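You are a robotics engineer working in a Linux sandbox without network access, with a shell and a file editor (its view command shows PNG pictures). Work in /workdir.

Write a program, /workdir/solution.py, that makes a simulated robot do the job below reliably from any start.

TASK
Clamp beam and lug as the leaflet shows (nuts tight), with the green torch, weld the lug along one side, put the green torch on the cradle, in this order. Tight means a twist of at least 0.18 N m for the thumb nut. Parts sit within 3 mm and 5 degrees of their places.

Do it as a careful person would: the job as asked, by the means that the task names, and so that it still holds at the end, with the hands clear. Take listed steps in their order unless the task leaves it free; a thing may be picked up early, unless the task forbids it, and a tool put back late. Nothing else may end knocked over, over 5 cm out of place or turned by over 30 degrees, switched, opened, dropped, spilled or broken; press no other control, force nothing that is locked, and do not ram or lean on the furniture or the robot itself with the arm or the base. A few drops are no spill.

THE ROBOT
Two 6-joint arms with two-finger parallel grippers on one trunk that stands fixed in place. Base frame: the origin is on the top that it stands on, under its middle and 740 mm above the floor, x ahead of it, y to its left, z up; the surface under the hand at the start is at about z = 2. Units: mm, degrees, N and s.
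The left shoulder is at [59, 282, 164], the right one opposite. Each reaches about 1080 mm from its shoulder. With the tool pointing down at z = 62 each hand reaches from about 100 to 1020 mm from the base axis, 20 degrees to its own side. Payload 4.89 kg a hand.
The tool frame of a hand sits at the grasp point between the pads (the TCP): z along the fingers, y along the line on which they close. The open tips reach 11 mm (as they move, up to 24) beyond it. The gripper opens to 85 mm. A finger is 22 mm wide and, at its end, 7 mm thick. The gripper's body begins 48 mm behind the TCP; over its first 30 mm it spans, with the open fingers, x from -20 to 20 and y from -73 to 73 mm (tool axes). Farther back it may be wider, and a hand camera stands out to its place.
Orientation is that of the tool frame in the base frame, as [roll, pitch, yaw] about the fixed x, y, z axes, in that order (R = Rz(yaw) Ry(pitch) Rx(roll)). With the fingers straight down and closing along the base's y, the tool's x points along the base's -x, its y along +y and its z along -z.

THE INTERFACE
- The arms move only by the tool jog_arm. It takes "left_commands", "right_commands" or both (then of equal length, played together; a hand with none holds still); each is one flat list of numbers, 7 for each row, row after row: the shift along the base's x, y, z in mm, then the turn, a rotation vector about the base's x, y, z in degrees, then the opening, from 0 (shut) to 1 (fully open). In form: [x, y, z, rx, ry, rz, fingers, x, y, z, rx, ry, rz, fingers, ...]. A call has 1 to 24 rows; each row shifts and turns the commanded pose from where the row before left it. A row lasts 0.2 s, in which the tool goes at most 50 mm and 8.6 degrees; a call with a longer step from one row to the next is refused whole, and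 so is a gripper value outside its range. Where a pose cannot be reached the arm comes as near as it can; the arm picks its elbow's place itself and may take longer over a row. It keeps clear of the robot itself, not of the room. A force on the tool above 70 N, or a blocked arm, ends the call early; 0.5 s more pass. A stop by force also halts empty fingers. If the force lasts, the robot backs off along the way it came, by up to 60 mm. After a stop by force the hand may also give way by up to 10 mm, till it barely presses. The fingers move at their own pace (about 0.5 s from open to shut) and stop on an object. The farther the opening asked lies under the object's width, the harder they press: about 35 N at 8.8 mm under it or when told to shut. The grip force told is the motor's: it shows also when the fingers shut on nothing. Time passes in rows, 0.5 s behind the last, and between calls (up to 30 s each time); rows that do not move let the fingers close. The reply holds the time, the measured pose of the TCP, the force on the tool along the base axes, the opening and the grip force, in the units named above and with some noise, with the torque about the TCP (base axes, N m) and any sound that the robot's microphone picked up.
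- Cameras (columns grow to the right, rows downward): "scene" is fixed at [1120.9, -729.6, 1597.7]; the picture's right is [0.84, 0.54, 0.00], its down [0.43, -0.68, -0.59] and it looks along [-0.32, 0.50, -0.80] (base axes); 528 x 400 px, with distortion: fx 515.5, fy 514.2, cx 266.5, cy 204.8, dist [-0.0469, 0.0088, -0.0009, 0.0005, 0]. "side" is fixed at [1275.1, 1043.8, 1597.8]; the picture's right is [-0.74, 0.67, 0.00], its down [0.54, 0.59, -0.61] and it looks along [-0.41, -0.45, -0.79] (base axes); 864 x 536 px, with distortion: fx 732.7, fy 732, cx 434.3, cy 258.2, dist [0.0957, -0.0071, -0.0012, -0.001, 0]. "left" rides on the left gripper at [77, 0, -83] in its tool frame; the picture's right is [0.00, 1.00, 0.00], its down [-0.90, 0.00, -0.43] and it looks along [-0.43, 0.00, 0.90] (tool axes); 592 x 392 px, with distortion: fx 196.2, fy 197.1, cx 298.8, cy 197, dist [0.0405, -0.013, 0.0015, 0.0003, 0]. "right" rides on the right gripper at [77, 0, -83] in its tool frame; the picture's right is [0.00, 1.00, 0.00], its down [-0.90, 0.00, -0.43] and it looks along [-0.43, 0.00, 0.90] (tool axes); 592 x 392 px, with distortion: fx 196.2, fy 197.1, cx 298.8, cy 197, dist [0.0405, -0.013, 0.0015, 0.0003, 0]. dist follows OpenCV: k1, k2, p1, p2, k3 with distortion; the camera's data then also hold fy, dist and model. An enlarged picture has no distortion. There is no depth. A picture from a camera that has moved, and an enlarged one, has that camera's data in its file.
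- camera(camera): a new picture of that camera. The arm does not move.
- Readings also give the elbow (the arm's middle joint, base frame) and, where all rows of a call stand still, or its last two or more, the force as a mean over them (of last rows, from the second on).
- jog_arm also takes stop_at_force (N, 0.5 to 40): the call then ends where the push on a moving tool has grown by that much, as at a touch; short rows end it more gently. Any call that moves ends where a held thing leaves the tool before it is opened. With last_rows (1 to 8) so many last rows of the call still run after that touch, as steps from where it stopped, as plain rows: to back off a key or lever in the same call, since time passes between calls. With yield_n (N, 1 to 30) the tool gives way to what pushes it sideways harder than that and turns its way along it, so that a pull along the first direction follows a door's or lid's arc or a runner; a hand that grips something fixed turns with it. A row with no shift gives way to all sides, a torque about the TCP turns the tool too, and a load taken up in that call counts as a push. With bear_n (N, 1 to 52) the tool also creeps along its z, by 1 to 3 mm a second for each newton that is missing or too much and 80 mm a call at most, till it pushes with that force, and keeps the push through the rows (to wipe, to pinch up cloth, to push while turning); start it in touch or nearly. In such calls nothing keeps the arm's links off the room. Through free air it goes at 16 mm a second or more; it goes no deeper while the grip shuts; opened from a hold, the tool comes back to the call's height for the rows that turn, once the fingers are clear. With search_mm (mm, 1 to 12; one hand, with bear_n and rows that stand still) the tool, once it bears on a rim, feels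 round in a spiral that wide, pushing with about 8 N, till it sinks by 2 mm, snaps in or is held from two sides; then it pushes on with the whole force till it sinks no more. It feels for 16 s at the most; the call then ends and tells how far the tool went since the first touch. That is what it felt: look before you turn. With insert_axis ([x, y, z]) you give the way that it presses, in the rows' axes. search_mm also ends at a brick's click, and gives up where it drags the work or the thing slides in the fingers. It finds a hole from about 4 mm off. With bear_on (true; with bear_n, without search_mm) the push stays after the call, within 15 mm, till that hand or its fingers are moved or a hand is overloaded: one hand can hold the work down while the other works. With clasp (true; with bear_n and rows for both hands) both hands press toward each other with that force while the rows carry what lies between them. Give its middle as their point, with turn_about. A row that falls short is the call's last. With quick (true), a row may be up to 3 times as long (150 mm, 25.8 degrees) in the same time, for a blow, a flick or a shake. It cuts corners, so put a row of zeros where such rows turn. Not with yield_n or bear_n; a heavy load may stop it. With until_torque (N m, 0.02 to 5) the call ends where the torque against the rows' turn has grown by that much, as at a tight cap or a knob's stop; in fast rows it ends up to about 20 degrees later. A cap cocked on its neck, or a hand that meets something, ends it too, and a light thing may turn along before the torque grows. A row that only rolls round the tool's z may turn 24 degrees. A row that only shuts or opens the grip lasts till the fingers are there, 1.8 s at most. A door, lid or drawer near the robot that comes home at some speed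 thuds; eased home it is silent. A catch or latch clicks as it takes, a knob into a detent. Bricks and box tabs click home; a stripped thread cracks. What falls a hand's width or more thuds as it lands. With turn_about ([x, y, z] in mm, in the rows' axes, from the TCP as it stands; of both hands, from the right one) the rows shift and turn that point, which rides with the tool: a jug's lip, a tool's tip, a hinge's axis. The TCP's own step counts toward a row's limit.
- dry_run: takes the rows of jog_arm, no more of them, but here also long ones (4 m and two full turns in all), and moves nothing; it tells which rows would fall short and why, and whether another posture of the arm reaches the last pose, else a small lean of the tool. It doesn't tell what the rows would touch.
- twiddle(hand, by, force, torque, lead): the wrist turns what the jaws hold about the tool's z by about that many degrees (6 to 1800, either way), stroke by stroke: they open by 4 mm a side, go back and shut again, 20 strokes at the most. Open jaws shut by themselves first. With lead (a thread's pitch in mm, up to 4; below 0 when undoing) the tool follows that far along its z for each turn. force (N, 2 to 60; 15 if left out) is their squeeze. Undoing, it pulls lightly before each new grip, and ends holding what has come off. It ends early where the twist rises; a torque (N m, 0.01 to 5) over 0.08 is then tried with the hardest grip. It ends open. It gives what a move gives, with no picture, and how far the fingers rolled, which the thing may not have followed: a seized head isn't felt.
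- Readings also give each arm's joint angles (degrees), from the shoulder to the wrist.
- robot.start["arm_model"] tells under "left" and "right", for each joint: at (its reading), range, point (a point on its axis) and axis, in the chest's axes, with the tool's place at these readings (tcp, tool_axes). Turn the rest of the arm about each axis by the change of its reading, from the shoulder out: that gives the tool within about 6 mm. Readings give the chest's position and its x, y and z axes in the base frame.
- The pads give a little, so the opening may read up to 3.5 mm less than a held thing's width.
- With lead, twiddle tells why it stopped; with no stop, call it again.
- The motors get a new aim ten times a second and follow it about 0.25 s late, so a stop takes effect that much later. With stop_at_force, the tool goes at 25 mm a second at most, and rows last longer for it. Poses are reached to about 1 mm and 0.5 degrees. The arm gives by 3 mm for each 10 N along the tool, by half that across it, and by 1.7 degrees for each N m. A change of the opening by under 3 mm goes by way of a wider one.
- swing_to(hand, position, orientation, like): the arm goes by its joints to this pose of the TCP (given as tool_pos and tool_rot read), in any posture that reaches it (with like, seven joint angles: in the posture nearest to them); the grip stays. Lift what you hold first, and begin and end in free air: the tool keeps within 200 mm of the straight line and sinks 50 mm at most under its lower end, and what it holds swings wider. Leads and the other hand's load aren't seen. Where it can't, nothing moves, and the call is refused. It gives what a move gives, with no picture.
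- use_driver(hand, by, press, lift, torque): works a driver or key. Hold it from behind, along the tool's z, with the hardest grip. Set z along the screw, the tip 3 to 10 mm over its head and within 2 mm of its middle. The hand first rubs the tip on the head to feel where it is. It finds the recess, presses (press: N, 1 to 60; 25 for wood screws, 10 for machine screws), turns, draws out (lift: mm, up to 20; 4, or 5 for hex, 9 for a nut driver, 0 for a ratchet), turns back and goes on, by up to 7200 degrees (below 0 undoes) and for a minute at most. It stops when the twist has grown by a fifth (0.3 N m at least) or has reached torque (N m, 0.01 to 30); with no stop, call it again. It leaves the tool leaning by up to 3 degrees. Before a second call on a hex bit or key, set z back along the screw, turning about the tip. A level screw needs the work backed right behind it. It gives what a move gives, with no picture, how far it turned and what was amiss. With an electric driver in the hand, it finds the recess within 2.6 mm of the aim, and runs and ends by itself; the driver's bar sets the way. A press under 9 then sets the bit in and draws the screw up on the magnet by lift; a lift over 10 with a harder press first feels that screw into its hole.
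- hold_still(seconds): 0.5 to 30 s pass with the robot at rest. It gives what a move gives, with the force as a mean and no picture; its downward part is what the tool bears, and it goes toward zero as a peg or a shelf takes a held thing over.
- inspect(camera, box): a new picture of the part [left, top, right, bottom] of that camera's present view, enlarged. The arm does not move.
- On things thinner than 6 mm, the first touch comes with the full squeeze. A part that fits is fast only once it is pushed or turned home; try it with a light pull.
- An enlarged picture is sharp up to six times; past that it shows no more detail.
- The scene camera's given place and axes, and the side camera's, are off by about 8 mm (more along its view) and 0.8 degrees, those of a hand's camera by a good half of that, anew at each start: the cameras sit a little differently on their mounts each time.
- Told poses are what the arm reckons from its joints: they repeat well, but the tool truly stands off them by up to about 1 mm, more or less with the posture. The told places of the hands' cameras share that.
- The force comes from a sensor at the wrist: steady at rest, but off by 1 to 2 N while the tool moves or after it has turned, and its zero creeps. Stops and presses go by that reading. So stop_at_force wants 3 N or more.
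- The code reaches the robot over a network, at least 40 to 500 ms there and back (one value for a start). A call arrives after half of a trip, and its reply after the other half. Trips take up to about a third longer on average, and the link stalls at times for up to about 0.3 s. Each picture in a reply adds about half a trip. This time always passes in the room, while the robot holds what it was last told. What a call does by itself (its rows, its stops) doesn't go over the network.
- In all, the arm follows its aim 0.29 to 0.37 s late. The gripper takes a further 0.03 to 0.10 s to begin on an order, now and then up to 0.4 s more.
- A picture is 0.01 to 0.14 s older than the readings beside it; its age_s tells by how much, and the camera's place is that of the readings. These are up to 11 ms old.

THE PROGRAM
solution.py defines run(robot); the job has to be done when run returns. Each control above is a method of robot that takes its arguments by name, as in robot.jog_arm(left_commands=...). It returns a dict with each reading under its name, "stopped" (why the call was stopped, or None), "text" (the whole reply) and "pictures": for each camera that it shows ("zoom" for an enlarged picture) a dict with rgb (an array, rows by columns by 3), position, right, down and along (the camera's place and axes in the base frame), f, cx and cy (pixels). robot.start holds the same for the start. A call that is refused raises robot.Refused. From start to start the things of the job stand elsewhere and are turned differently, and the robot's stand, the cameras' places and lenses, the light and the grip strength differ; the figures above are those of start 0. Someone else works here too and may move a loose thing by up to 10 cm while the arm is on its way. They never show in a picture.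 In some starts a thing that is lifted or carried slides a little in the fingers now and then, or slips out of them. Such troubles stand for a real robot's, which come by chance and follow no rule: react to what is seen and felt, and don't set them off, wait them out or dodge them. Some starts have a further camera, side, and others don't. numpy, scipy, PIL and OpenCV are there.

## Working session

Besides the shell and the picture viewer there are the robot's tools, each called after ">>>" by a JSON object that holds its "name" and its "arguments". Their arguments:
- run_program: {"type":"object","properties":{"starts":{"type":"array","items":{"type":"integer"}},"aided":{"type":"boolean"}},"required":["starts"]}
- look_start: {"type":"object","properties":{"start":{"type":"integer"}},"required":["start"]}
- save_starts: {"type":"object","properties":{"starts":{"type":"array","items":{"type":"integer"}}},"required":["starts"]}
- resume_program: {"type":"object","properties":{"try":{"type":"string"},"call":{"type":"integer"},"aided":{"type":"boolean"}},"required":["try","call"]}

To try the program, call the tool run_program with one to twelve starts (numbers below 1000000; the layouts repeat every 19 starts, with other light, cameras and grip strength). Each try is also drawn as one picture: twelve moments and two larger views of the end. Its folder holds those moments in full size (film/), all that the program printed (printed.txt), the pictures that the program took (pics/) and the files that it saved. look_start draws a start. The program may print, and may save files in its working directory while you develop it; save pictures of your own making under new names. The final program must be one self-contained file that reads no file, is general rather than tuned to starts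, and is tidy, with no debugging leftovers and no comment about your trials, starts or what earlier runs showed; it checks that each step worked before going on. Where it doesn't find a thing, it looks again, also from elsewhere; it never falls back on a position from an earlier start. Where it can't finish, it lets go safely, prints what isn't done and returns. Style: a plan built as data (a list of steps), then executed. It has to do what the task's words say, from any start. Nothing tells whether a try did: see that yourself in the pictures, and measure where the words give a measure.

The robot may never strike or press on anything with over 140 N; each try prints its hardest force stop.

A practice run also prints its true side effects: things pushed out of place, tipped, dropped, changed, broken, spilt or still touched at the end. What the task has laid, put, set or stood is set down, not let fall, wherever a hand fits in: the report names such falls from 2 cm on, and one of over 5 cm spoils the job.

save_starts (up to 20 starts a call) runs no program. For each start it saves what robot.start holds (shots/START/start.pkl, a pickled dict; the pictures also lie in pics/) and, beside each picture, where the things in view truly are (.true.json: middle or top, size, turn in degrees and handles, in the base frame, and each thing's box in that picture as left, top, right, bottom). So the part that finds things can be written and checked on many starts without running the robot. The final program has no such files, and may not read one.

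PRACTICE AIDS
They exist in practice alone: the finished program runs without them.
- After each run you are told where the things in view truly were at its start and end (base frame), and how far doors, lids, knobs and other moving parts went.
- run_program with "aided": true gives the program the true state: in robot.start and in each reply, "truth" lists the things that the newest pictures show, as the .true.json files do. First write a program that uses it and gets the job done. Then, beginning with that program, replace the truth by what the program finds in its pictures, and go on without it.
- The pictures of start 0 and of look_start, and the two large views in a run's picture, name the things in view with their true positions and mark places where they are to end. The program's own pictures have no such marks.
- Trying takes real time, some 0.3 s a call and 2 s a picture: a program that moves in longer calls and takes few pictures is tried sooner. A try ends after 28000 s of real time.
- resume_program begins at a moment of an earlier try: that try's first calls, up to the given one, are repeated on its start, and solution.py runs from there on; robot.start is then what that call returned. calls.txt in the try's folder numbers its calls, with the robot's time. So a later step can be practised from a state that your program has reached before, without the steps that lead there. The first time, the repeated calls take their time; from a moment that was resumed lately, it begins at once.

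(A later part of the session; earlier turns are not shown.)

View /workdir/dev/t.png

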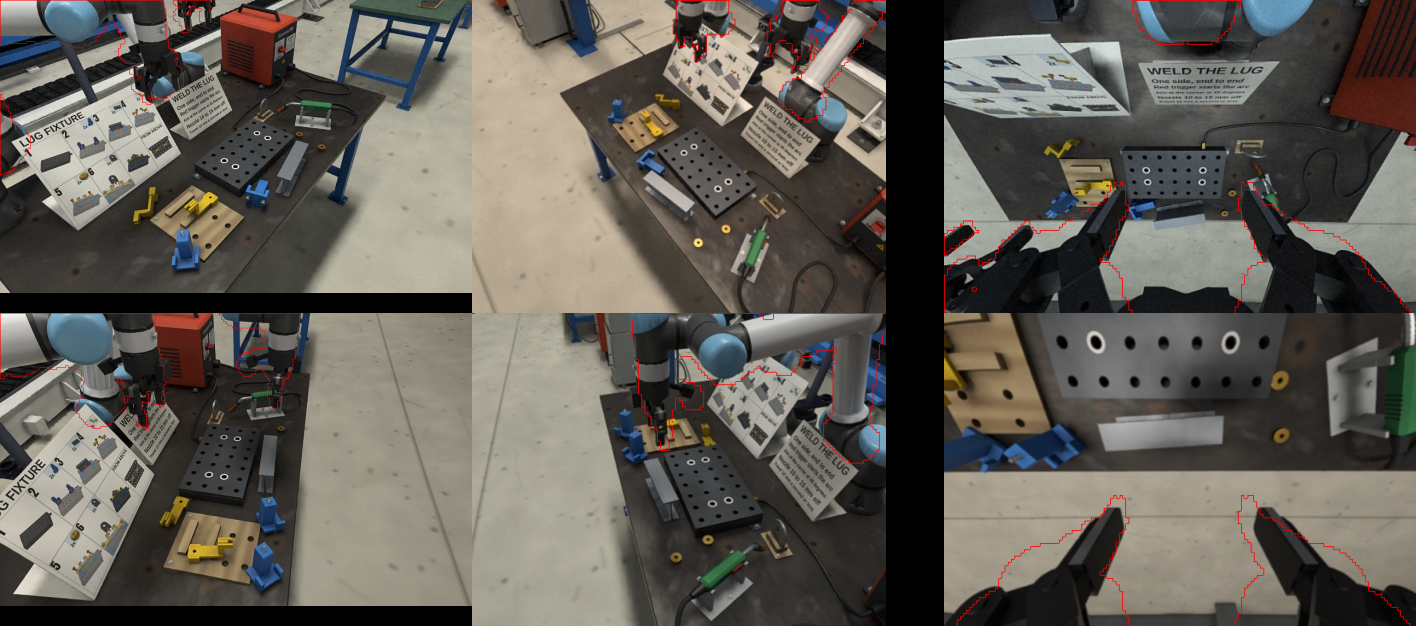

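```bash
cd /workdir && ls -la . src dev runs && wc -l src/*.py && cat src/a_geometry.py src/b_models.py
```

```text
.:
total 36
drwxr-xr-x  8 agent agent 4096 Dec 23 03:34 .
drwxr-xr-x 22 root  root  4096 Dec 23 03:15 ..
drwxr-xr-x  2 agent agent 4096 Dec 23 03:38 dev
drwxr-xr-x  2 agent agent 4096 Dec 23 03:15 pics
drwxr-xr-x  6 agent agent 4096 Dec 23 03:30 runs
drwxr-xr-x 21 agent agent 4096 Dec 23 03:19 shots
-rw-r--r--  1 agent agent 3877 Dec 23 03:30 solution.py
drwxr-xr-x  2 agent agent 4096 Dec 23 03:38 src
drwxr-xr-x  3 agent agent 4096 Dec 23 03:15 start0

dev:
total 10648
drwxr-xr-x 2 agent agent    4096 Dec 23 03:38 .
drwxr-xr-x 8 agent agent    4096 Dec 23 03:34 ..
-rw-r--r-- 1 agent agent    1148 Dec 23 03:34 cal.py
-rw-r--r-- 1 agent agent    1451 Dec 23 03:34 draw.py
-rw-r--r-- 1 agent agent     148 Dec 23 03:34 dv.py
-rw-r--r-- 1 agent agent    1292 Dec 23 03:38 kin.py
-rw-r--r-- 1 agent agent    2330 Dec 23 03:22 lib0.py
-rw-r--r-- 1 agent agent 2563166 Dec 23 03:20 m0.png
-rw-r--r-- 1 agent agent 2583639 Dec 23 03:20 m1.png
-rw-r--r-- 1 agent agent 2628782 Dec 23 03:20 m2.png
-rw-r--r-- 1 agent agent  392151 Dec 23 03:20 m3.png
-rw-r--r-- 1 agent agent     457 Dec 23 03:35 m4.pkl
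-rw-r--r-- 1 agent agent    4882 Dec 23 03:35 mod1.py
-rw-r--r-- 1 agent agent    2648 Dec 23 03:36 mod2.py
-rw-r--r-- 1 agent agent     698 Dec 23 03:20 mont.py
-rw-r--r-- 1 agent agent    2090 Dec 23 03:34 pfit.py
-rw-r--r-- 1 agent agent     534 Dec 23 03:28 show.py
-rw-r--r-- 1 agent agent     533 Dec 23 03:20 sum.py
-rw-r--r-- 1 agent agent 1283066 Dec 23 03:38 t.png
-rw-r--r-- 1 agent agent 1377043 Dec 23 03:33 t1.png
-rw-r--r-- 1 agent agent     589 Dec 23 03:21 tile.py

runs:
total 24
drwxr-xr-x 6 agent agent 4096 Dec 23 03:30 .
drwxr-xr-x 8 agent agent 4096 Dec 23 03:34 ..
drwxr-xr-x 4 agent agent 4096 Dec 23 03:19 002_start0
drwxr-xr-x 4 agent agent 4096 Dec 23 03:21 003_start2
drwxr-xr-x 4 agent agent 4096 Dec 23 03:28 004_start15
drwxr-xr-x 4 agent agent 4096 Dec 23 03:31 005_start5

src:
total 48
drwxr-xr-x 2 agent agent 4096 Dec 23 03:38 .
drwxr-xr-x 8 agent agent 4096 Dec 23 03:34 ..
-rw-r--r-- 1 agent agent 6560 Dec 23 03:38 a_geometry.py
-rw-r--r-- 1 agent agent 3826 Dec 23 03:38 b_models.py
-rw-r--r-- 1 agent agent 9303 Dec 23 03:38 c_vision.py
-rw-r--r-- 1 agent agent 7746 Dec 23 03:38 d_search.py
-rw-r--r-- 1 agent agent 7643 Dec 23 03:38 e_arm.py
  180 src/a_geometry.py
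   62 src/b_models.py
  184 src/c_vision.py
  144 src/d_search.py
  137 src/e_arm.py
  707 total
import itertools
from dataclasses import dataclass, field

import cv2
import numpy as np
from scipy import fft, ndimage
from scipy.spatial import ConvexHull
from scipy.spatial.transform import Rotation

# ---------------------------------------------------------------- poses (mm, degrees)

X, Y, Z = np.eye(3)


class Trouble(Exception):
    """A step did not work out."""


def unit(v):
    v = np.asarray(v, float)
    return v / np.maximum(np.linalg.norm(v, axis=-1, keepdims=True), 1e-12)


def spin(rotvec):
    return Rotation.from_rotvec(np.asarray(rotvec, float), degrees=True).as_matrix()


def spin_of(matrix):
    return Rotation.from_matrix(matrix).as_rotvec(degrees=True)


def pose(position=(0, 0, 0), rotation=None):
    frame = np.eye(4)
    frame[:3, 3] = position
    if rotation is not None:
        frame[:3, :3] = rotation
    return frame


def inverse(frame):
    return pose(-frame[:3, :3].T @ frame[:3, 3], frame[:3, :3].T)


def apply(frame, points):
    return np.asarray(points, float) @ frame[:3, :3].T + frame[:3, 3]


def shifted(frame, shift):
    return pose(frame[:3, 3] + shift, frame[:3, :3])


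def gap(a, b):
    """Distance and angle between two poses."""
    return np.linalg.norm(a[:3, 3] - b[:3, 3]), np.linalg.norm(spin_of(a[:3, :3] @ b[:3, :3].T))


def blend(a, b, share):
    turn = spin(share * spin_of(b[:3, :3] @ a[:3, :3].T))
    return pose(a[:3, 3] + share * (b[:3, 3] - a[:3, 3]), turn @ a[:3, :3])


def angle_between(a, b):
    return np.degrees(np.arccos(np.clip(unit(a) @ unit(b), -1, 1)))


def heading(frame):
    return np.degrees(np.arctan2(frame[1, 0], frame[0, 0]))


def wrap(angle):
    return (angle + 180) % 360 - 180


# ---------------------------------------------------------------- solids


def box(x0, x1, y0, y1, z0, z1):
    return np.array(list(itertools.product((x0, x1), (y0, y1), (z0, z1))), float)


def prism(x0, x1, section):
    return np.array([(x, y, z) for x in (x0, x1) for y, z in section], float)


def both_sides(piece):
    return [piece, piece * [1, -1, 1]]


def circle(centre, radius, axis=Z, count=24):
    a = unit(np.cross(axis, Y if abs(axis[1]) < 0.9 else X))
    turn = (np.arange(count)[:, None] + 0.5) * 2 * np.pi / count
    return np.asarray(centre, float) + radius * (np.cos(turn) * a + np.sin(turn) * np.cross(axis, a))


def turned(origin, profile, axis=Z):
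    """A round piece from (place along the axis, radius) pairs."""
    return np.vstack([circle(np.add(origin, at * axis), radius, axis) for at, radius in profile])


class Solid:
    """A union of convex pieces, with sample points along the edges that a camera can see.

    rims are further circles drawn on its faces, as (centre, radius, normal of the face).
    """

    def __init__(self, pieces, rims=(), spacing=2.5):
        self.pieces = pieces
        self.corners = np.vstack(pieces)
        self.middle = (self.corners.min(0) + self.corners.max(0)) / 2
        self.radius = np.linalg.norm(self.corners - self.middle, axis=1).max()
        self.lows = np.array([piece.min(0) for piece in pieces])
        self.highs = np.array([piece.max(0) for piece in pieces])
        hulls = [ConvexHull(piece) for piece in pieces]
        planes = [h.equations[np.unique(h.equations.round(4) + 0.0, axis=0, return_index=True)[1]] for h in hulls]
        self.first_plane = np.cumsum([0] + [len(p) for p in planes[:-1]])
        self.planes = np.vstack(planes)
        samples = np.array([s for hull in hulls for s in self._edge_samples(hull, spacing)])
        samples = list(samples[self._is_crease(samples)])
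        for centre, radius, normal in rims:
            for point in circle(centre, radius, normal, 16):
                samples.append([point, unit(np.cross(normal, point - centre)), normal, normal])
        self.points, self.tangents, self.face_a, self.face_b = np.array(samples, float).transpose(1, 0, 2)
        bend = np.sum(self.face_a * self.face_b, axis=1)
        self.rounded = (bend > 0.9) & (bend < 0.99999)

    @staticmethod
    def _edge_samples(hull, spacing):
        for face, neighbours in enumerate(hull.neighbors):
            for k, other in enumerate(neighbours):
                normals = hull.equations[[face, other], :3]
                if other < face or normals[0] @ normals[1] > 0.9999:
                    continue
                a, b = hull.points[np.delete(hull.simplices[face], k)]
                count = max(1, int(round(np.linalg.norm(b - a) / spacing)))
                for share in (np.arange(count) + 0.5) / count:
                    yield [a + share * (b - a), unit(b - a), *normals]

    def _is_crease(self, samples):
        """False for edges that are buried in, or flush with, another piece."""
        points, tangents, normals = samples[:, 0], samples[:, 1], samples[:, 2]
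        filled = 0
        for turn in (np.arange(16) + 0.25) * np.pi / 8:
            around = np.cos(turn) * normals + np.sin(turn) * np.cross(tangents, normals)
            filled = filled + (self.depth(points + 0.2 * around) > 0)
        rounded = np.sum(normals * samples[:, 3], axis=1) > 0.9
        return (filled < 15) & ((filled != 8) | rounded)

    def depth(self, points):
        """How deep the points lie in the solid; below zero outside it."""
        heights = points @ self.planes[:, :3].T + self.planes[:, 3]
        return -np.maximum.reduceat(heights, self.first_plane, axis=1).min(1)

    def distance(self, points):
        """How far the points are from the boxes round the pieces; below zero inside one."""
        beyond = np.maximum(self.lows - points[:, None], points[:, None] - self.highs)
        return (np.linalg.norm(np.maximum(beyond, 0), axis=2) + np.minimum(beyond.max(2), 0)).min(1)

    def hides(self, eye, points, grown=-0.15):
        """Which of the points lie behind the solid, seen from the eye."""
        height = self.planes[:, :3] @ eye + self.planes[:, 3] - grown
        slope = (points - eye) @ self.planes[:, :3].T
        slope[np.abs(slope) < 1e-9] = 1e-9
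        crossing = -height / slope
        enters = np.maximum.reduceat(np.where(slope < 0, crossing, 0), self.first_plane, axis=1)
        leaves = np.minimum.reduceat(np.where(slope > 0, crossing, 1), self.first_plane, axis=1)
        return (np.maximum(enters, 0) < np.minimum(leaves, 1)).any(1)


@dataclass(eq=False)
class Thing:
    name: str
    solid: Solid
    pose: np.ndarray

    @property
    def middle(self):
        return apply(self.pose, self.solid.middle)

    def at(self, frame):
        return Thing(self.name, self.solid, frame)


# ---------------------------------------------------------------- the things of the job, each in its own frame

PLATE_TOP = 42
SHOE_FLOOR, POST_TOP, STUD_TOP, STUD_X, PIN_LENGTH = 10, 90, 105, -20, 11
STRAP_THICKNESS, FORK_TOP = 8, 48
NUT_HEIGHT, THREAD_PITCH = 17, 1.25
LUG_HALF_LENGTH, LUG_HALF_THICKNESS = 32, 3
NOZZLE_WAY = unit([1, 0, -1])
NOZZLE_END = 40 * X + 78 * NOZZLE_WAY
TORCH_IN_CRADLE = pose([64.5, 0, 85])
LUG_IN_HOLDER = pose([0, 0, 8])


def octagon(width, height, corner):
    return [(a * y, b * z) for a in (-1, 1) for b in (-1, 1)
            for y, z in ((width, height - corner), (width - corner, height))]


def sign(width, height, lean):
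    """A sheet that leans back from its lower edge, in strips so that their boxes hug it."""
    levels = np.linspace(0, 1, int(height / 22))
    return Solid([np.array([(-lean * share - back, side * width / 2, height * share)
                            for share in (low, high) for back in (0, 1.5) for side in (-1, 1)])
                  for low, high in zip(levels, levels[1:])], spacing=8)


PLATE_HOLES = [(x, y, PLATE_TOP) for x in range(-150, 151, 50) for y in (-75, -25, 25, 75)]
PLATE = Solid([box(-175, 175, -100, 100, 0, PLATE_TOP)],
              [(hole, 8, Z) for hole in PLATE_HOLES]
              + [((x, y, PLATE_TOP + 0.2), 13.1, Z) for x in (-100, 100) for y in (-25, 25)], spacing=6)
SHOE = Solid([box(-35.8, 24, -34, 34, 0, SHOE_FLOOR),
              np.vstack([box(-35.8, -1, -15, 15, 9, POST_TOP - 2), box(-35.8, -3, -15, 15, 9, POST_TOP)]),
              *both_sides(prism(-0.6, 24, [(23.7, 9), (34, 9), (34, 30), (25.7, 30), (23.7, 28)])),
              *both_sides(turned(25 * Y, [(1, 7.8), (1.5 - PIN_LENGTH, 7.8), (-PIN_LENGTH, 6.3)])),
              turned(STUD_X * X, [(POST_TOP - 1, 4), (STUD_TOP - 1, 4), (STUD_TOP, 3)])], spacing=3)
BEAM = Solid([box(-100, 100, -23, 23, 0, 5), box(-100, 100, -23, 23, 75, 80), box(-100, 100, -1.9, 1.9, 1, 79)],
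             spacing=4)
STRAP = Solid([box(-16, 73, -15.5, 15.5, 0, STRAP_THICKNESS), *both_sides(box(-14, 14, 15.5, 20.5, -10, 8)),
               box(61, 73, -11, 11, 7, 35), box(61, 85, -3.6, 3.6, 34, FORK_TOP),
               *both_sides(prism(61, 98, [(3.5, 34), (11, 34), (11, FORK_TOP), (5.5, FORK_TOP), (3.5, 46)]))],
              [(STRAP_THICKNESS * Z, 4.45, Z), (0 * Z, 4.45, -Z)])
NUT = Solid([turned(0 * Z, [(4, 14.5), (NUT_HEIGHT, 14.5)]), turned(0 * Z, [(0, 8), (5, 8)])],
            [(NUT_HEIGHT * Z, 4.4, Z), (0 * Z, 4.4, -Z)], spacing=3)
LUG = Solid([np.vstack([box(-32, 32, -3, 3, 0, 1)] + [(32 * np.cos(a), y, 50 + 32 * np.sin(a))
                                                      for a in np.linspace(0, np.pi, 17) for y in (-3, 3)])],
            [((0, 3 * side, 53), 11.1, side * Y) for side in (-1, 1)])
HOLDER = Solid([box(-45, 45, -25, 25, 0, 8), *both_sides(box(-30, 30, 5.6, 16, 7, 26))])
BOARD = Solid([box(-110, 110, -90, 90, 0, 14), box(-87, -63, -50, 54, 1, 28), box(-22, 2, -50, 54, 1, 28)],
              [((x, y, 14), 8.5, Z) for x in (40, 90) for y in (-45, 35)], spacing=5)
TORCH = Solid([np.vstack([prism(-120, -6, octagon(15.1, 16.1, 6)), prism(-126, 0, octagon(9.5, 10.1, 3.8))]),
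               turned(0 * X, [(-1, 4.6), (30, 4.6)], X), turned(0 * X, [(-125, 12.1), (-161, 7.8)], X),
               turned(40 * X, [(18.7, 10.5), (28.4, 10.5)], NOZZLE_WAY),
               turned(40 * X, [(28, 9.8), (59, 9.8), (77.6, 7)], NOZZLE_WAY),
               box(-52.4, -22.4, -21.5, -14, -8, 8)], spacing=3)
CRADLE = Solid([box(-70.5, 74.5, -40, 40, 0, 4)]
               + [piece for x in (-59.5, 49.5) for piece in (
                   box(x, x + 10, -24, 24, 1, 69),
                   *both_sides(prism(x, x + 10, [(16, 68), (24, 68), (24, 87), (20.2, 87), (16, 79)])))], spacing=3)
LEAFLET = sign(420, 265, 141)
CARD = sign(270, 169, 90)
```

```bash
cd /workdir && cat src/c_vision.py src/d_search.py
```

```text
# ---------------------------------------------------------------- fitting solids to pictures

FREE = (30, 30, 30, 30, 30, 30)
STANDING = (30, 30, 0.5, 0.2, 0.2, 30)


class View:
    """A picture without distortion. The pose's axes are the picture's right, down and along."""

    def __init__(self, camera, picture, mount, robot_balls):
        self.camera = camera
        self.rgb = np.ascontiguousarray(picture["rgb"])
        self.size = np.array(self.rgb.shape[1::-1])
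        self.focal = picture["f"]
        self.centre = np.array([picture["cx"], picture["cy"]])
        axes = np.array([picture["right"], picture["down"], picture["along"]]).T
        self.told = pose(picture["position"], Rotation.from_matrix(axes).as_matrix())
        self.pose = self.told @ mount
        self.tone = cv2.GaussianBlur(np.sqrt(self.rgb.astype(np.float32) + 12) * 16, (0, 0), 0.8)
        self.grain = max(0.3, float(np.median(np.linalg.norm(self.tone[:, 2:] - self.tone[:, :-2], axis=2))) / 2)
        self.robot_depth = self._depth_of(robot_balls)

    def _depth_of(self, balls):
        """For every fourth pixel, how far away the robot is where it is in the way."""
        columns, rows = np.meshgrid(*[np.arange(1.5, size + 2, 4) for size in self.size])
        rays = self.rays(np.dstack([columns, rows]))
        depth = np.full(rows.shape, np.inf)
        for ball in balls:
            to = ball[:3] - self.pose[:3, 3]
            if np.linalg.norm(to) > ball[3] + 12:
                ahead = rays @ to
                hit = (ahead > 0) & (to @ to - ahead ** 2 < (ball[3] + 1.5) ** 2)
                depth[hit] = np.minimum(depth[hit], ahead[hit])
        return depth

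    def project(self, points):
        local = apply(inverse(self.pose), points)
        depth = np.maximum(local[..., 2], 1e-3)
        return self.centre + self.focal * local[..., :2] / depth[..., None], depth

    def contains(self, pixels, border=2):
        return np.all((pixels >= border) & (pixels <= self.size - 1 - border), axis=-1)

    def rays(self, pixels):
        flat = (pixels - self.centre) / self.focal
        return unit(flat @ self.pose[:3, :2].T + self.pose[:3, 2])

    def shows(self, points, things=()):
        """Which of the points are in the picture, and behind neither the robot nor one of the things."""
        eye = self.pose[:3, 3]
        pixels, _ = self.project(points)
        seen = self.contains(pixels, 3)
        cells = (pixels[seen] / 4).astype(int)
        seen[seen] = self.robot_depth[cells[:, 1], cells[:, 0]] > np.linalg.norm(points[seen] - eye, axis=1)
        rays = unit(points - eye)
        for thing in things:
            to = thing.middle - eye
            near = seen & (to @ to - (rays @ to) ** 2 < thing.solid.radius ** 2)
            if near.any():
                back = inverse(thing.pose)
                seen[near] = ~thing.solid.hides(apply(back, eye), apply(back, points[near] - 2 * rays[near]), 0.7)
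        return seen

    def visible_edges(self, thing, others=()):
        """Indices of the edge samples of a thing that show in the picture."""
        solid = thing.solid
        eye = apply(inverse(thing.pose), self.pose[:3, 3])
        sight = unit(eye - solid.points)
        a, b = np.sum(sight * solid.face_a, axis=1), np.sum(sight * solid.face_b, axis=1)
        facing = np.where(solid.rounded, a * b <= 0, np.maximum(a, b) > 0.05)
        index = np.flatnonzero(facing)
        index = index[self.shows(apply(thing.pose, solid.points[index]), [t for t in others if t is not thing])]
        return index[~solid.hides(eye, solid.points[index])]

    def match_edges(self, thing, index, reach):
        """Looks up to reach mm across each edge sample for the edge in the picture.

        Gives the samples' places, the directions in which they must move, by how many mm,
        how clear each edge is (0 to 1), and the size of a pixel there.
        """
        points = apply(thing.pose, thing.solid.points[index])
        tangents = thing.solid.tangents[index] @ thing.pose[:3, :3].T
        pixels, depth = self.project(points)
        ways = np.cross(points - self.pose[:3, 3], tangents)
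        ways /= np.maximum(np.linalg.norm(ways @ self.pose[:3, :2], axis=1, keepdims=True), 1e-9)
        across = ways @ self.pose[:3, :2]
        along = across[:, ::-1] * [1, -1]
        pixel_size = depth / self.focal
        span = np.clip(reach / pixel_size, 2, 40)
        steps = np.arange(-int(span.max()) - 2, int(span.max()) + 3)
        lines = (pixels[:, None] + steps[:, None] * across[:, None]).astype(np.float32)
        strips = [cv2.remap(self.tone, lines + np.float32(side * along[:, None]), None, cv2.INTER_LINEAR,
                            borderMode=cv2.BORDER_REPLICATE) for side in (-1.5, 0, 1.5)]
        profile = sum(strips) / 3
        step = np.linalg.norm(profile[:, 2:] - profile[:, :-2], axis=2) / 2
        skew = np.linalg.norm(strips[2] - strips[0], axis=2)[:, 2:-2] / 3
        left, here, right = step[:, :-2], step[:, 1:-1], step[:, 2:]
        strength = np.maximum(here - 1.5 * skew - 0.8 * self.grain, 0) * ((here >= left) & (here > right))
        clarity = strength / (strength + 2.0)
        offsets = steps[2:-2] / span[:, None]
        best = np.argmax(clarity * np.maximum(1 - 0.6 * offsets ** 2, 0), axis=1)
        pick = np.arange(len(best)), best
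        peak = (left[pick] - right[pick]) / np.minimum(2 * (left[pick] + right[pick] - 2 * here[pick]), -1e-6)
        misses = (steps[2:-2][best] + np.clip(peak, -0.5, 0.5)) * pixel_size
        return points, ways, misses, clarity[pick], pixel_size


def nudged(frame, twist):
    return frame @ pose(twist[:3], spin(twist[3:]))


def twist_between(a, b):
    step = inverse(a) @ b
    return np.append(step[:3, 3], spin_of(step[:3, :3]))


def leverage(frame, points, ways):
    """How far points move along ways for each mm and degree that the frame moves in its own axes."""
    local = ways @ frame[:3, :3]
    return np.hstack([local, np.radians(np.cross(apply(inverse(frame), points), local))])


def fit(views, loose, fixed=(), others=(), reaches=(6, 4, 2.5, 1.5, 1, 1), view_play=None, mount_play=None):
    """Moves things, and cameras if they have play, till the things' edges lie on those in the pictures.

    loose maps each thing that may move to its play: three lengths and three angles in its own axes.
    fixed things serve as landmarks, others only hide. mount_play is shared by all the views.
    """
    movers = dict(loose)
    if view_play is not None:
        movers.update({view: view_play for view in views})
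    mount = Thing("mount", None, np.eye(4))
    if mount_play is not None:
        movers[mount] = mount_play
    column = {mover: slice(6 * k, 6 * k + 6) for k, mover in enumerate(movers)}
    expected = {mover: mover.pose for mover in movers}
    stiffness = 1 / np.concatenate([np.asarray(play, float) for play in movers.values()]) ** 2
    shown = [*loose, *fixed]
    blockers = list(dict.fromkeys([*shown, *others]))
    for reach in reaches:
        rows, misses, weights, scales = [], [], [], []
        for view, thing in itertools.product(views, shown):
            index = view.visible_edges(thing, blockers)
            if len(index) < 4:
                continue
            points, ways, miss, clarity, pixel_size = view.match_edges(thing, index, reach)
            row = np.zeros((len(index), len(stiffness)))
            for mover, frame, sign in ((thing, thing.pose, 1), (view, view.pose, -1), (mount, view.pose, -1)):
                if mover in column:
                    row[:, column[mover]] = sign * leverage(frame, points, ways)
            rows.append(row)
            misses.append(miss)
            weights.append(clarity ** 2 / (0.3 ** 2 + pixel_size ** 2))
            scales.append(np.maximum(0.3 * reach, 0.7 * pixel_size))
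        if not rows:
            break
        rows, misses, weights, scales = map(np.concatenate, (rows, misses, weights, scales))
        strain = np.concatenate([twist_between(expected[mover], mover.pose) for mover in movers])
        step = np.zeros(len(stiffness))
        for slack in (3, 2, 1.4, 1, 1):
            trust = weights / (1 + ((misses - rows @ step) / (slack * scales)) ** 2) ** 2
            step = np.linalg.solve((rows.T * trust) @ rows + np.diag(stiffness),
                                   rows.T @ (trust * misses) - stiffness * strain)
        for mover in movers:
            mover.pose = nudged(mover.pose, step[column[mover]])
        if mount_play is not None:
            for view in views:
                view.pose = nudged(view.pose, step[column[mount]])
                expected[view] = nudged(expected.get(view, view.pose), step[column[mount]])
    return mount.pose


def support(views, thing, others=(), tolerance=0.8):
    """The share of a thing's visible edges that the pictures bear out, and how many samples show."""
    borne, count = 0.0, 0
    for view in views:
        index = view.visible_edges(thing, others)
        if len(index):
            _, _, miss, clarity, pixel_size = view.match_edges(thing, index, tolerance)
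            borne += np.sum(np.minimum(2 * clarity, 1) * (np.abs(miss) < np.maximum(tolerance, 1.1 * pixel_size)))
            count += len(index)
    return borne / (count + 10), count


# ---------------------------------------------------------------- finding things whose place is not known

BENCH = np.array([[60.0, -520.0], [860.0, 760.0]])
COLOURS = {"blue": (196, 232, 0.38), "yellow": (40, 62, 0.55), "brass": (36, 62, 0.42), "green": (110, 165, 0.3),
           "wood": (24, 50, 0.2)}


def colour_mask(view, colour):
    low, high, saturation = COLOURS[colour]
    smooth = cv2.GaussianBlur(view.rgb, (0, 0), 0.7).astype(np.float32)
    hue, depth, value = cv2.split(cv2.cvtColor(smooth, cv2.COLOR_RGB2HSV))
    return (hue > low) & (hue < high) & (depth > saturation) & (depth * value > 16)


def sample(view, image, points):
    pixels = np.clip(view.project(points)[0].round(), 0, view.size - 1).astype(int)
    return image[pixels[..., 1], pixels[..., 0]]


def colour_share(views, points, colour, others=()):
    """The share of the points, as far as they show, that have the colour."""
    hits = np.concatenate([sample(v, colour_mask(v, colour), points[v.shows(points, others)]) for v in views])
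    return hits.sum() / max(len(hits), 1)


def grid(low, high, cell):
    axes = [np.arange(a, b + cell / 2, cell) for a, b in zip(low, high)]
    return np.stack(np.meshgrid(*axes, indexing="ij"), axis=-1)


def level_edges(views, height, cell):
    """The edges that the pictures show on a level plane, as complex numbers with twice their direction."""
    places = grid([*BENCH[0], height], [*BENCH[1], height], cell)[:, :, 0]
    total, count = 0, 0
    for view in views:
        seen = view.shows(places.reshape(-1, 3)).reshape(places.shape[:2])
        plan = cv2.remap(view.tone, view.project(places)[0].astype(np.float32), None, cv2.INTER_LINEAR)
        doubled = np.sum((cv2.Sobel(plan, -1, 0, 1) + 1j * cv2.Sobel(plan, -1, 1, 0)) ** 2, axis=2) / 64
        total = total + ndimage.binary_erosion(seen) * doubled / (np.abs(doubled) + 25)
        count = count + seen
    return ndimage.gaussian_filter(total / (count + 0.25 * len(views)), 0.7)


def standing_guesses(views, solid, levels, period, count, cell=2.5):
    """The likeliest poses of a solid that stands on the bench, judged by its level edges at these heights."""
    layers = []
    for height in levels:
        edges = level_edges(views, height, cell)
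        shape = [fft.next_fast_len(n + 40) for n in edges.shape]
        chosen = (np.abs(solid.points[:, 2] - height) < 0.5) & (np.abs(solid.tangents[:, 2]) < 0.01)
        layers.append((fft.fft2(edges.astype(np.complex64), shape), solid.points[chosen, :2] @ [1, 1j],
                       solid.tangents[chosen, :2] @ [1, 1j]))
    best, best_turn = np.full(edges.shape, -np.inf), np.zeros(edges.shape)
    for turn in np.arange(0, np.radians(period), 1.6 * cell / solid.radius):
        product = 0
        for spectrum, places, tangents in layers:
            template = np.zeros(shape, np.complex64)
            cells = np.round(places * np.exp(1j * turn) / cell)
            np.add.at(template, (cells.real.astype(int), cells.imag.astype(int)), -(tangents * np.exp(1j * turn)) ** 2)
            product = product + spectrum * np.conj(fft.fft2(template))
        score = fft.ifft2(product).real[:best.shape[0], :best.shape[1]]
        best_turn[score > best] = turn
        best = np.maximum(best, score)
    peaks = np.argwhere(best == ndimage.maximum_filter(best, 9))
    peaks = peaks[np.argsort(-best[tuple(peaks.T)])[:count]]
    return [pose([*(BENCH[0] + cell * peak), 0], spin(np.degrees(best_turn[tuple(peak)]) * Z)) for peak in peaks]


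def colour_blobs(views, colour, others, cell=6):
    """Lumps of space over the bench that have the colour in most pictures, as lists of points, largest first."""
    places = grid([*BENCH[0], 3], [*BENCH[1], 165], cell)
    masks = [colour_mask(view, colour) for view in views]
    votes = sum(sample(view, np.pad(mask[1:-1, 1:-1], 1), places).astype(int) for view, mask in zip(views, masks))
    solid = votes >= 2
    points = places[solid]
    seen = np.array([view.shows(points, others) for view in views])
    hits = np.sum(seen & [sample(view, mask, points) for view, mask in zip(views, masks)], axis=0)
    solid[solid] = (hits >= max(2, 0.3 * len(views))) & (hits >= 0.74 * seen.sum(0))
    labels, count = ndimage.label(ndimage.binary_dilation(solid))
    blobs = [places[solid & (labels == k + 1)] for k in range(count)]
    return sorted(blobs, key=len, reverse=True)


def tumbled_guesses(views, solid, colour, blob, others, count=24, cell=2.5):
    """The likeliest poses, however turned, of a painted solid within a blob of its colour."""
    low = blob.min(0) - 30
    places = grid(low, blob.max(0) + 30, cell)
    points = places.reshape(-1, 3)
    rng = np.random.default_rng(0)
    outside, looks, painted = 0, 0, []
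    for view in views:
        mask = colour_mask(view, colour)
        distance = cv2.distanceTransform(np.uint8(~mask), cv2.DIST_L2, 3)
        seen = view.shows(points)
        outside = outside + seen * (sample(view, distance, points) * view.project(points)[1] / view.focal) ** 2
        looks = looks + seen
        near = blob[rng.integers(len(blob), size=200)] + rng.normal(0, 5, (200, 3))
        near = near[view.shows(near, others) & sample(view, mask, near)]
        painted.append(near + 200 * unit(near - view.pose[:3, 3]))
    outside = np.sqrt(outside / np.maximum(looks, 1)) + np.maximum(-points[:, 2], 0)
    for other in others:
        if other.solid is solid:
            outside += np.maximum(2 - solid.distance(apply(inverse(other.pose), points)), 0)
    outside = ndimage.gaussian_filter(outside.reshape(places.shape[:3]), 0.6)
    table = np.stack([outside, *np.gradient(outside, cell)], axis=-1)

    probes = np.vstack([piece for piece in solid.pieces if len(piece) <= 16]) - solid.middle
    turns = Rotation.random(3000, random_state=0).as_matrix()
    middles = blob[rng.integers(len(blob), size=(2, len(turns)))].mean(0)
    for slack in np.geomspace(20, 3, 22):
        arms = probes @ turns.transpose(0, 2, 1)
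        cells = np.clip(((middles[:, None] + arms - low) / cell).round().astype(int), 0, np.array(outside.shape) - 1)
        found = table[cells[..., 0], cells[..., 1], cells[..., 2]]
        misses, slopes = found[..., :1], found[..., 1:]
        rows = np.concatenate([slopes, np.radians(np.cross(arms, slopes))], axis=2)
        trusted = (rows / (1 + (misses / slack) ** 2)).transpose(0, 2, 1)
        steps = -np.linalg.solve(trusted @ rows + 0.15 * np.eye(6), trusted @ misses)[..., 0]
        middles, turns = middles + steps[:, :3], spin(steps[:, 3:]) @ turns
    costs = np.minimum(misses[..., 0], 6).mean(1)

    guesses = []
    left = np.argsort(costs)
    while len(left) and len(guesses) < 8 * count:
        k = left[0]
        frame = pose(middles[k] - turns[k] @ solid.middle, turns[k])
        back = inverse(frame)
        covered = np.concatenate([solid.hides(apply(back, view.pose[:3, 3]), apply(back, far), 1)
                                  for view, far in zip(views, painted)])
        guesses.append((costs[k] - 6 * covered.sum() / max(len(covered), 1), frame))
        alike = (np.linalg.norm(middles[left] - middles[k], axis=1) < 8) & (np.sum(turns[left] * turns[k], (1, 2)) > 2.95)
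        left = left[~alike]
    return [frame for _, frame in sorted(guesses, key=lambda guess: guess[0])[:count]]


def best_fits(views, thing, guesses, play, others):
    """Fits the thing from each guess. Gives (support, thing) pairs, the best first."""
    fits = []
    for guess in guesses:
        candidate = thing.at(guess)
        fit(views, {candidate: play}, others=others, reaches=(8, 6, 4, 2.5, 1.5))
        fits.append((support(views, candidate, others, 1.2)[0], candidate))
    return sorted(fits, key=lambda pair: -pair[0])
```

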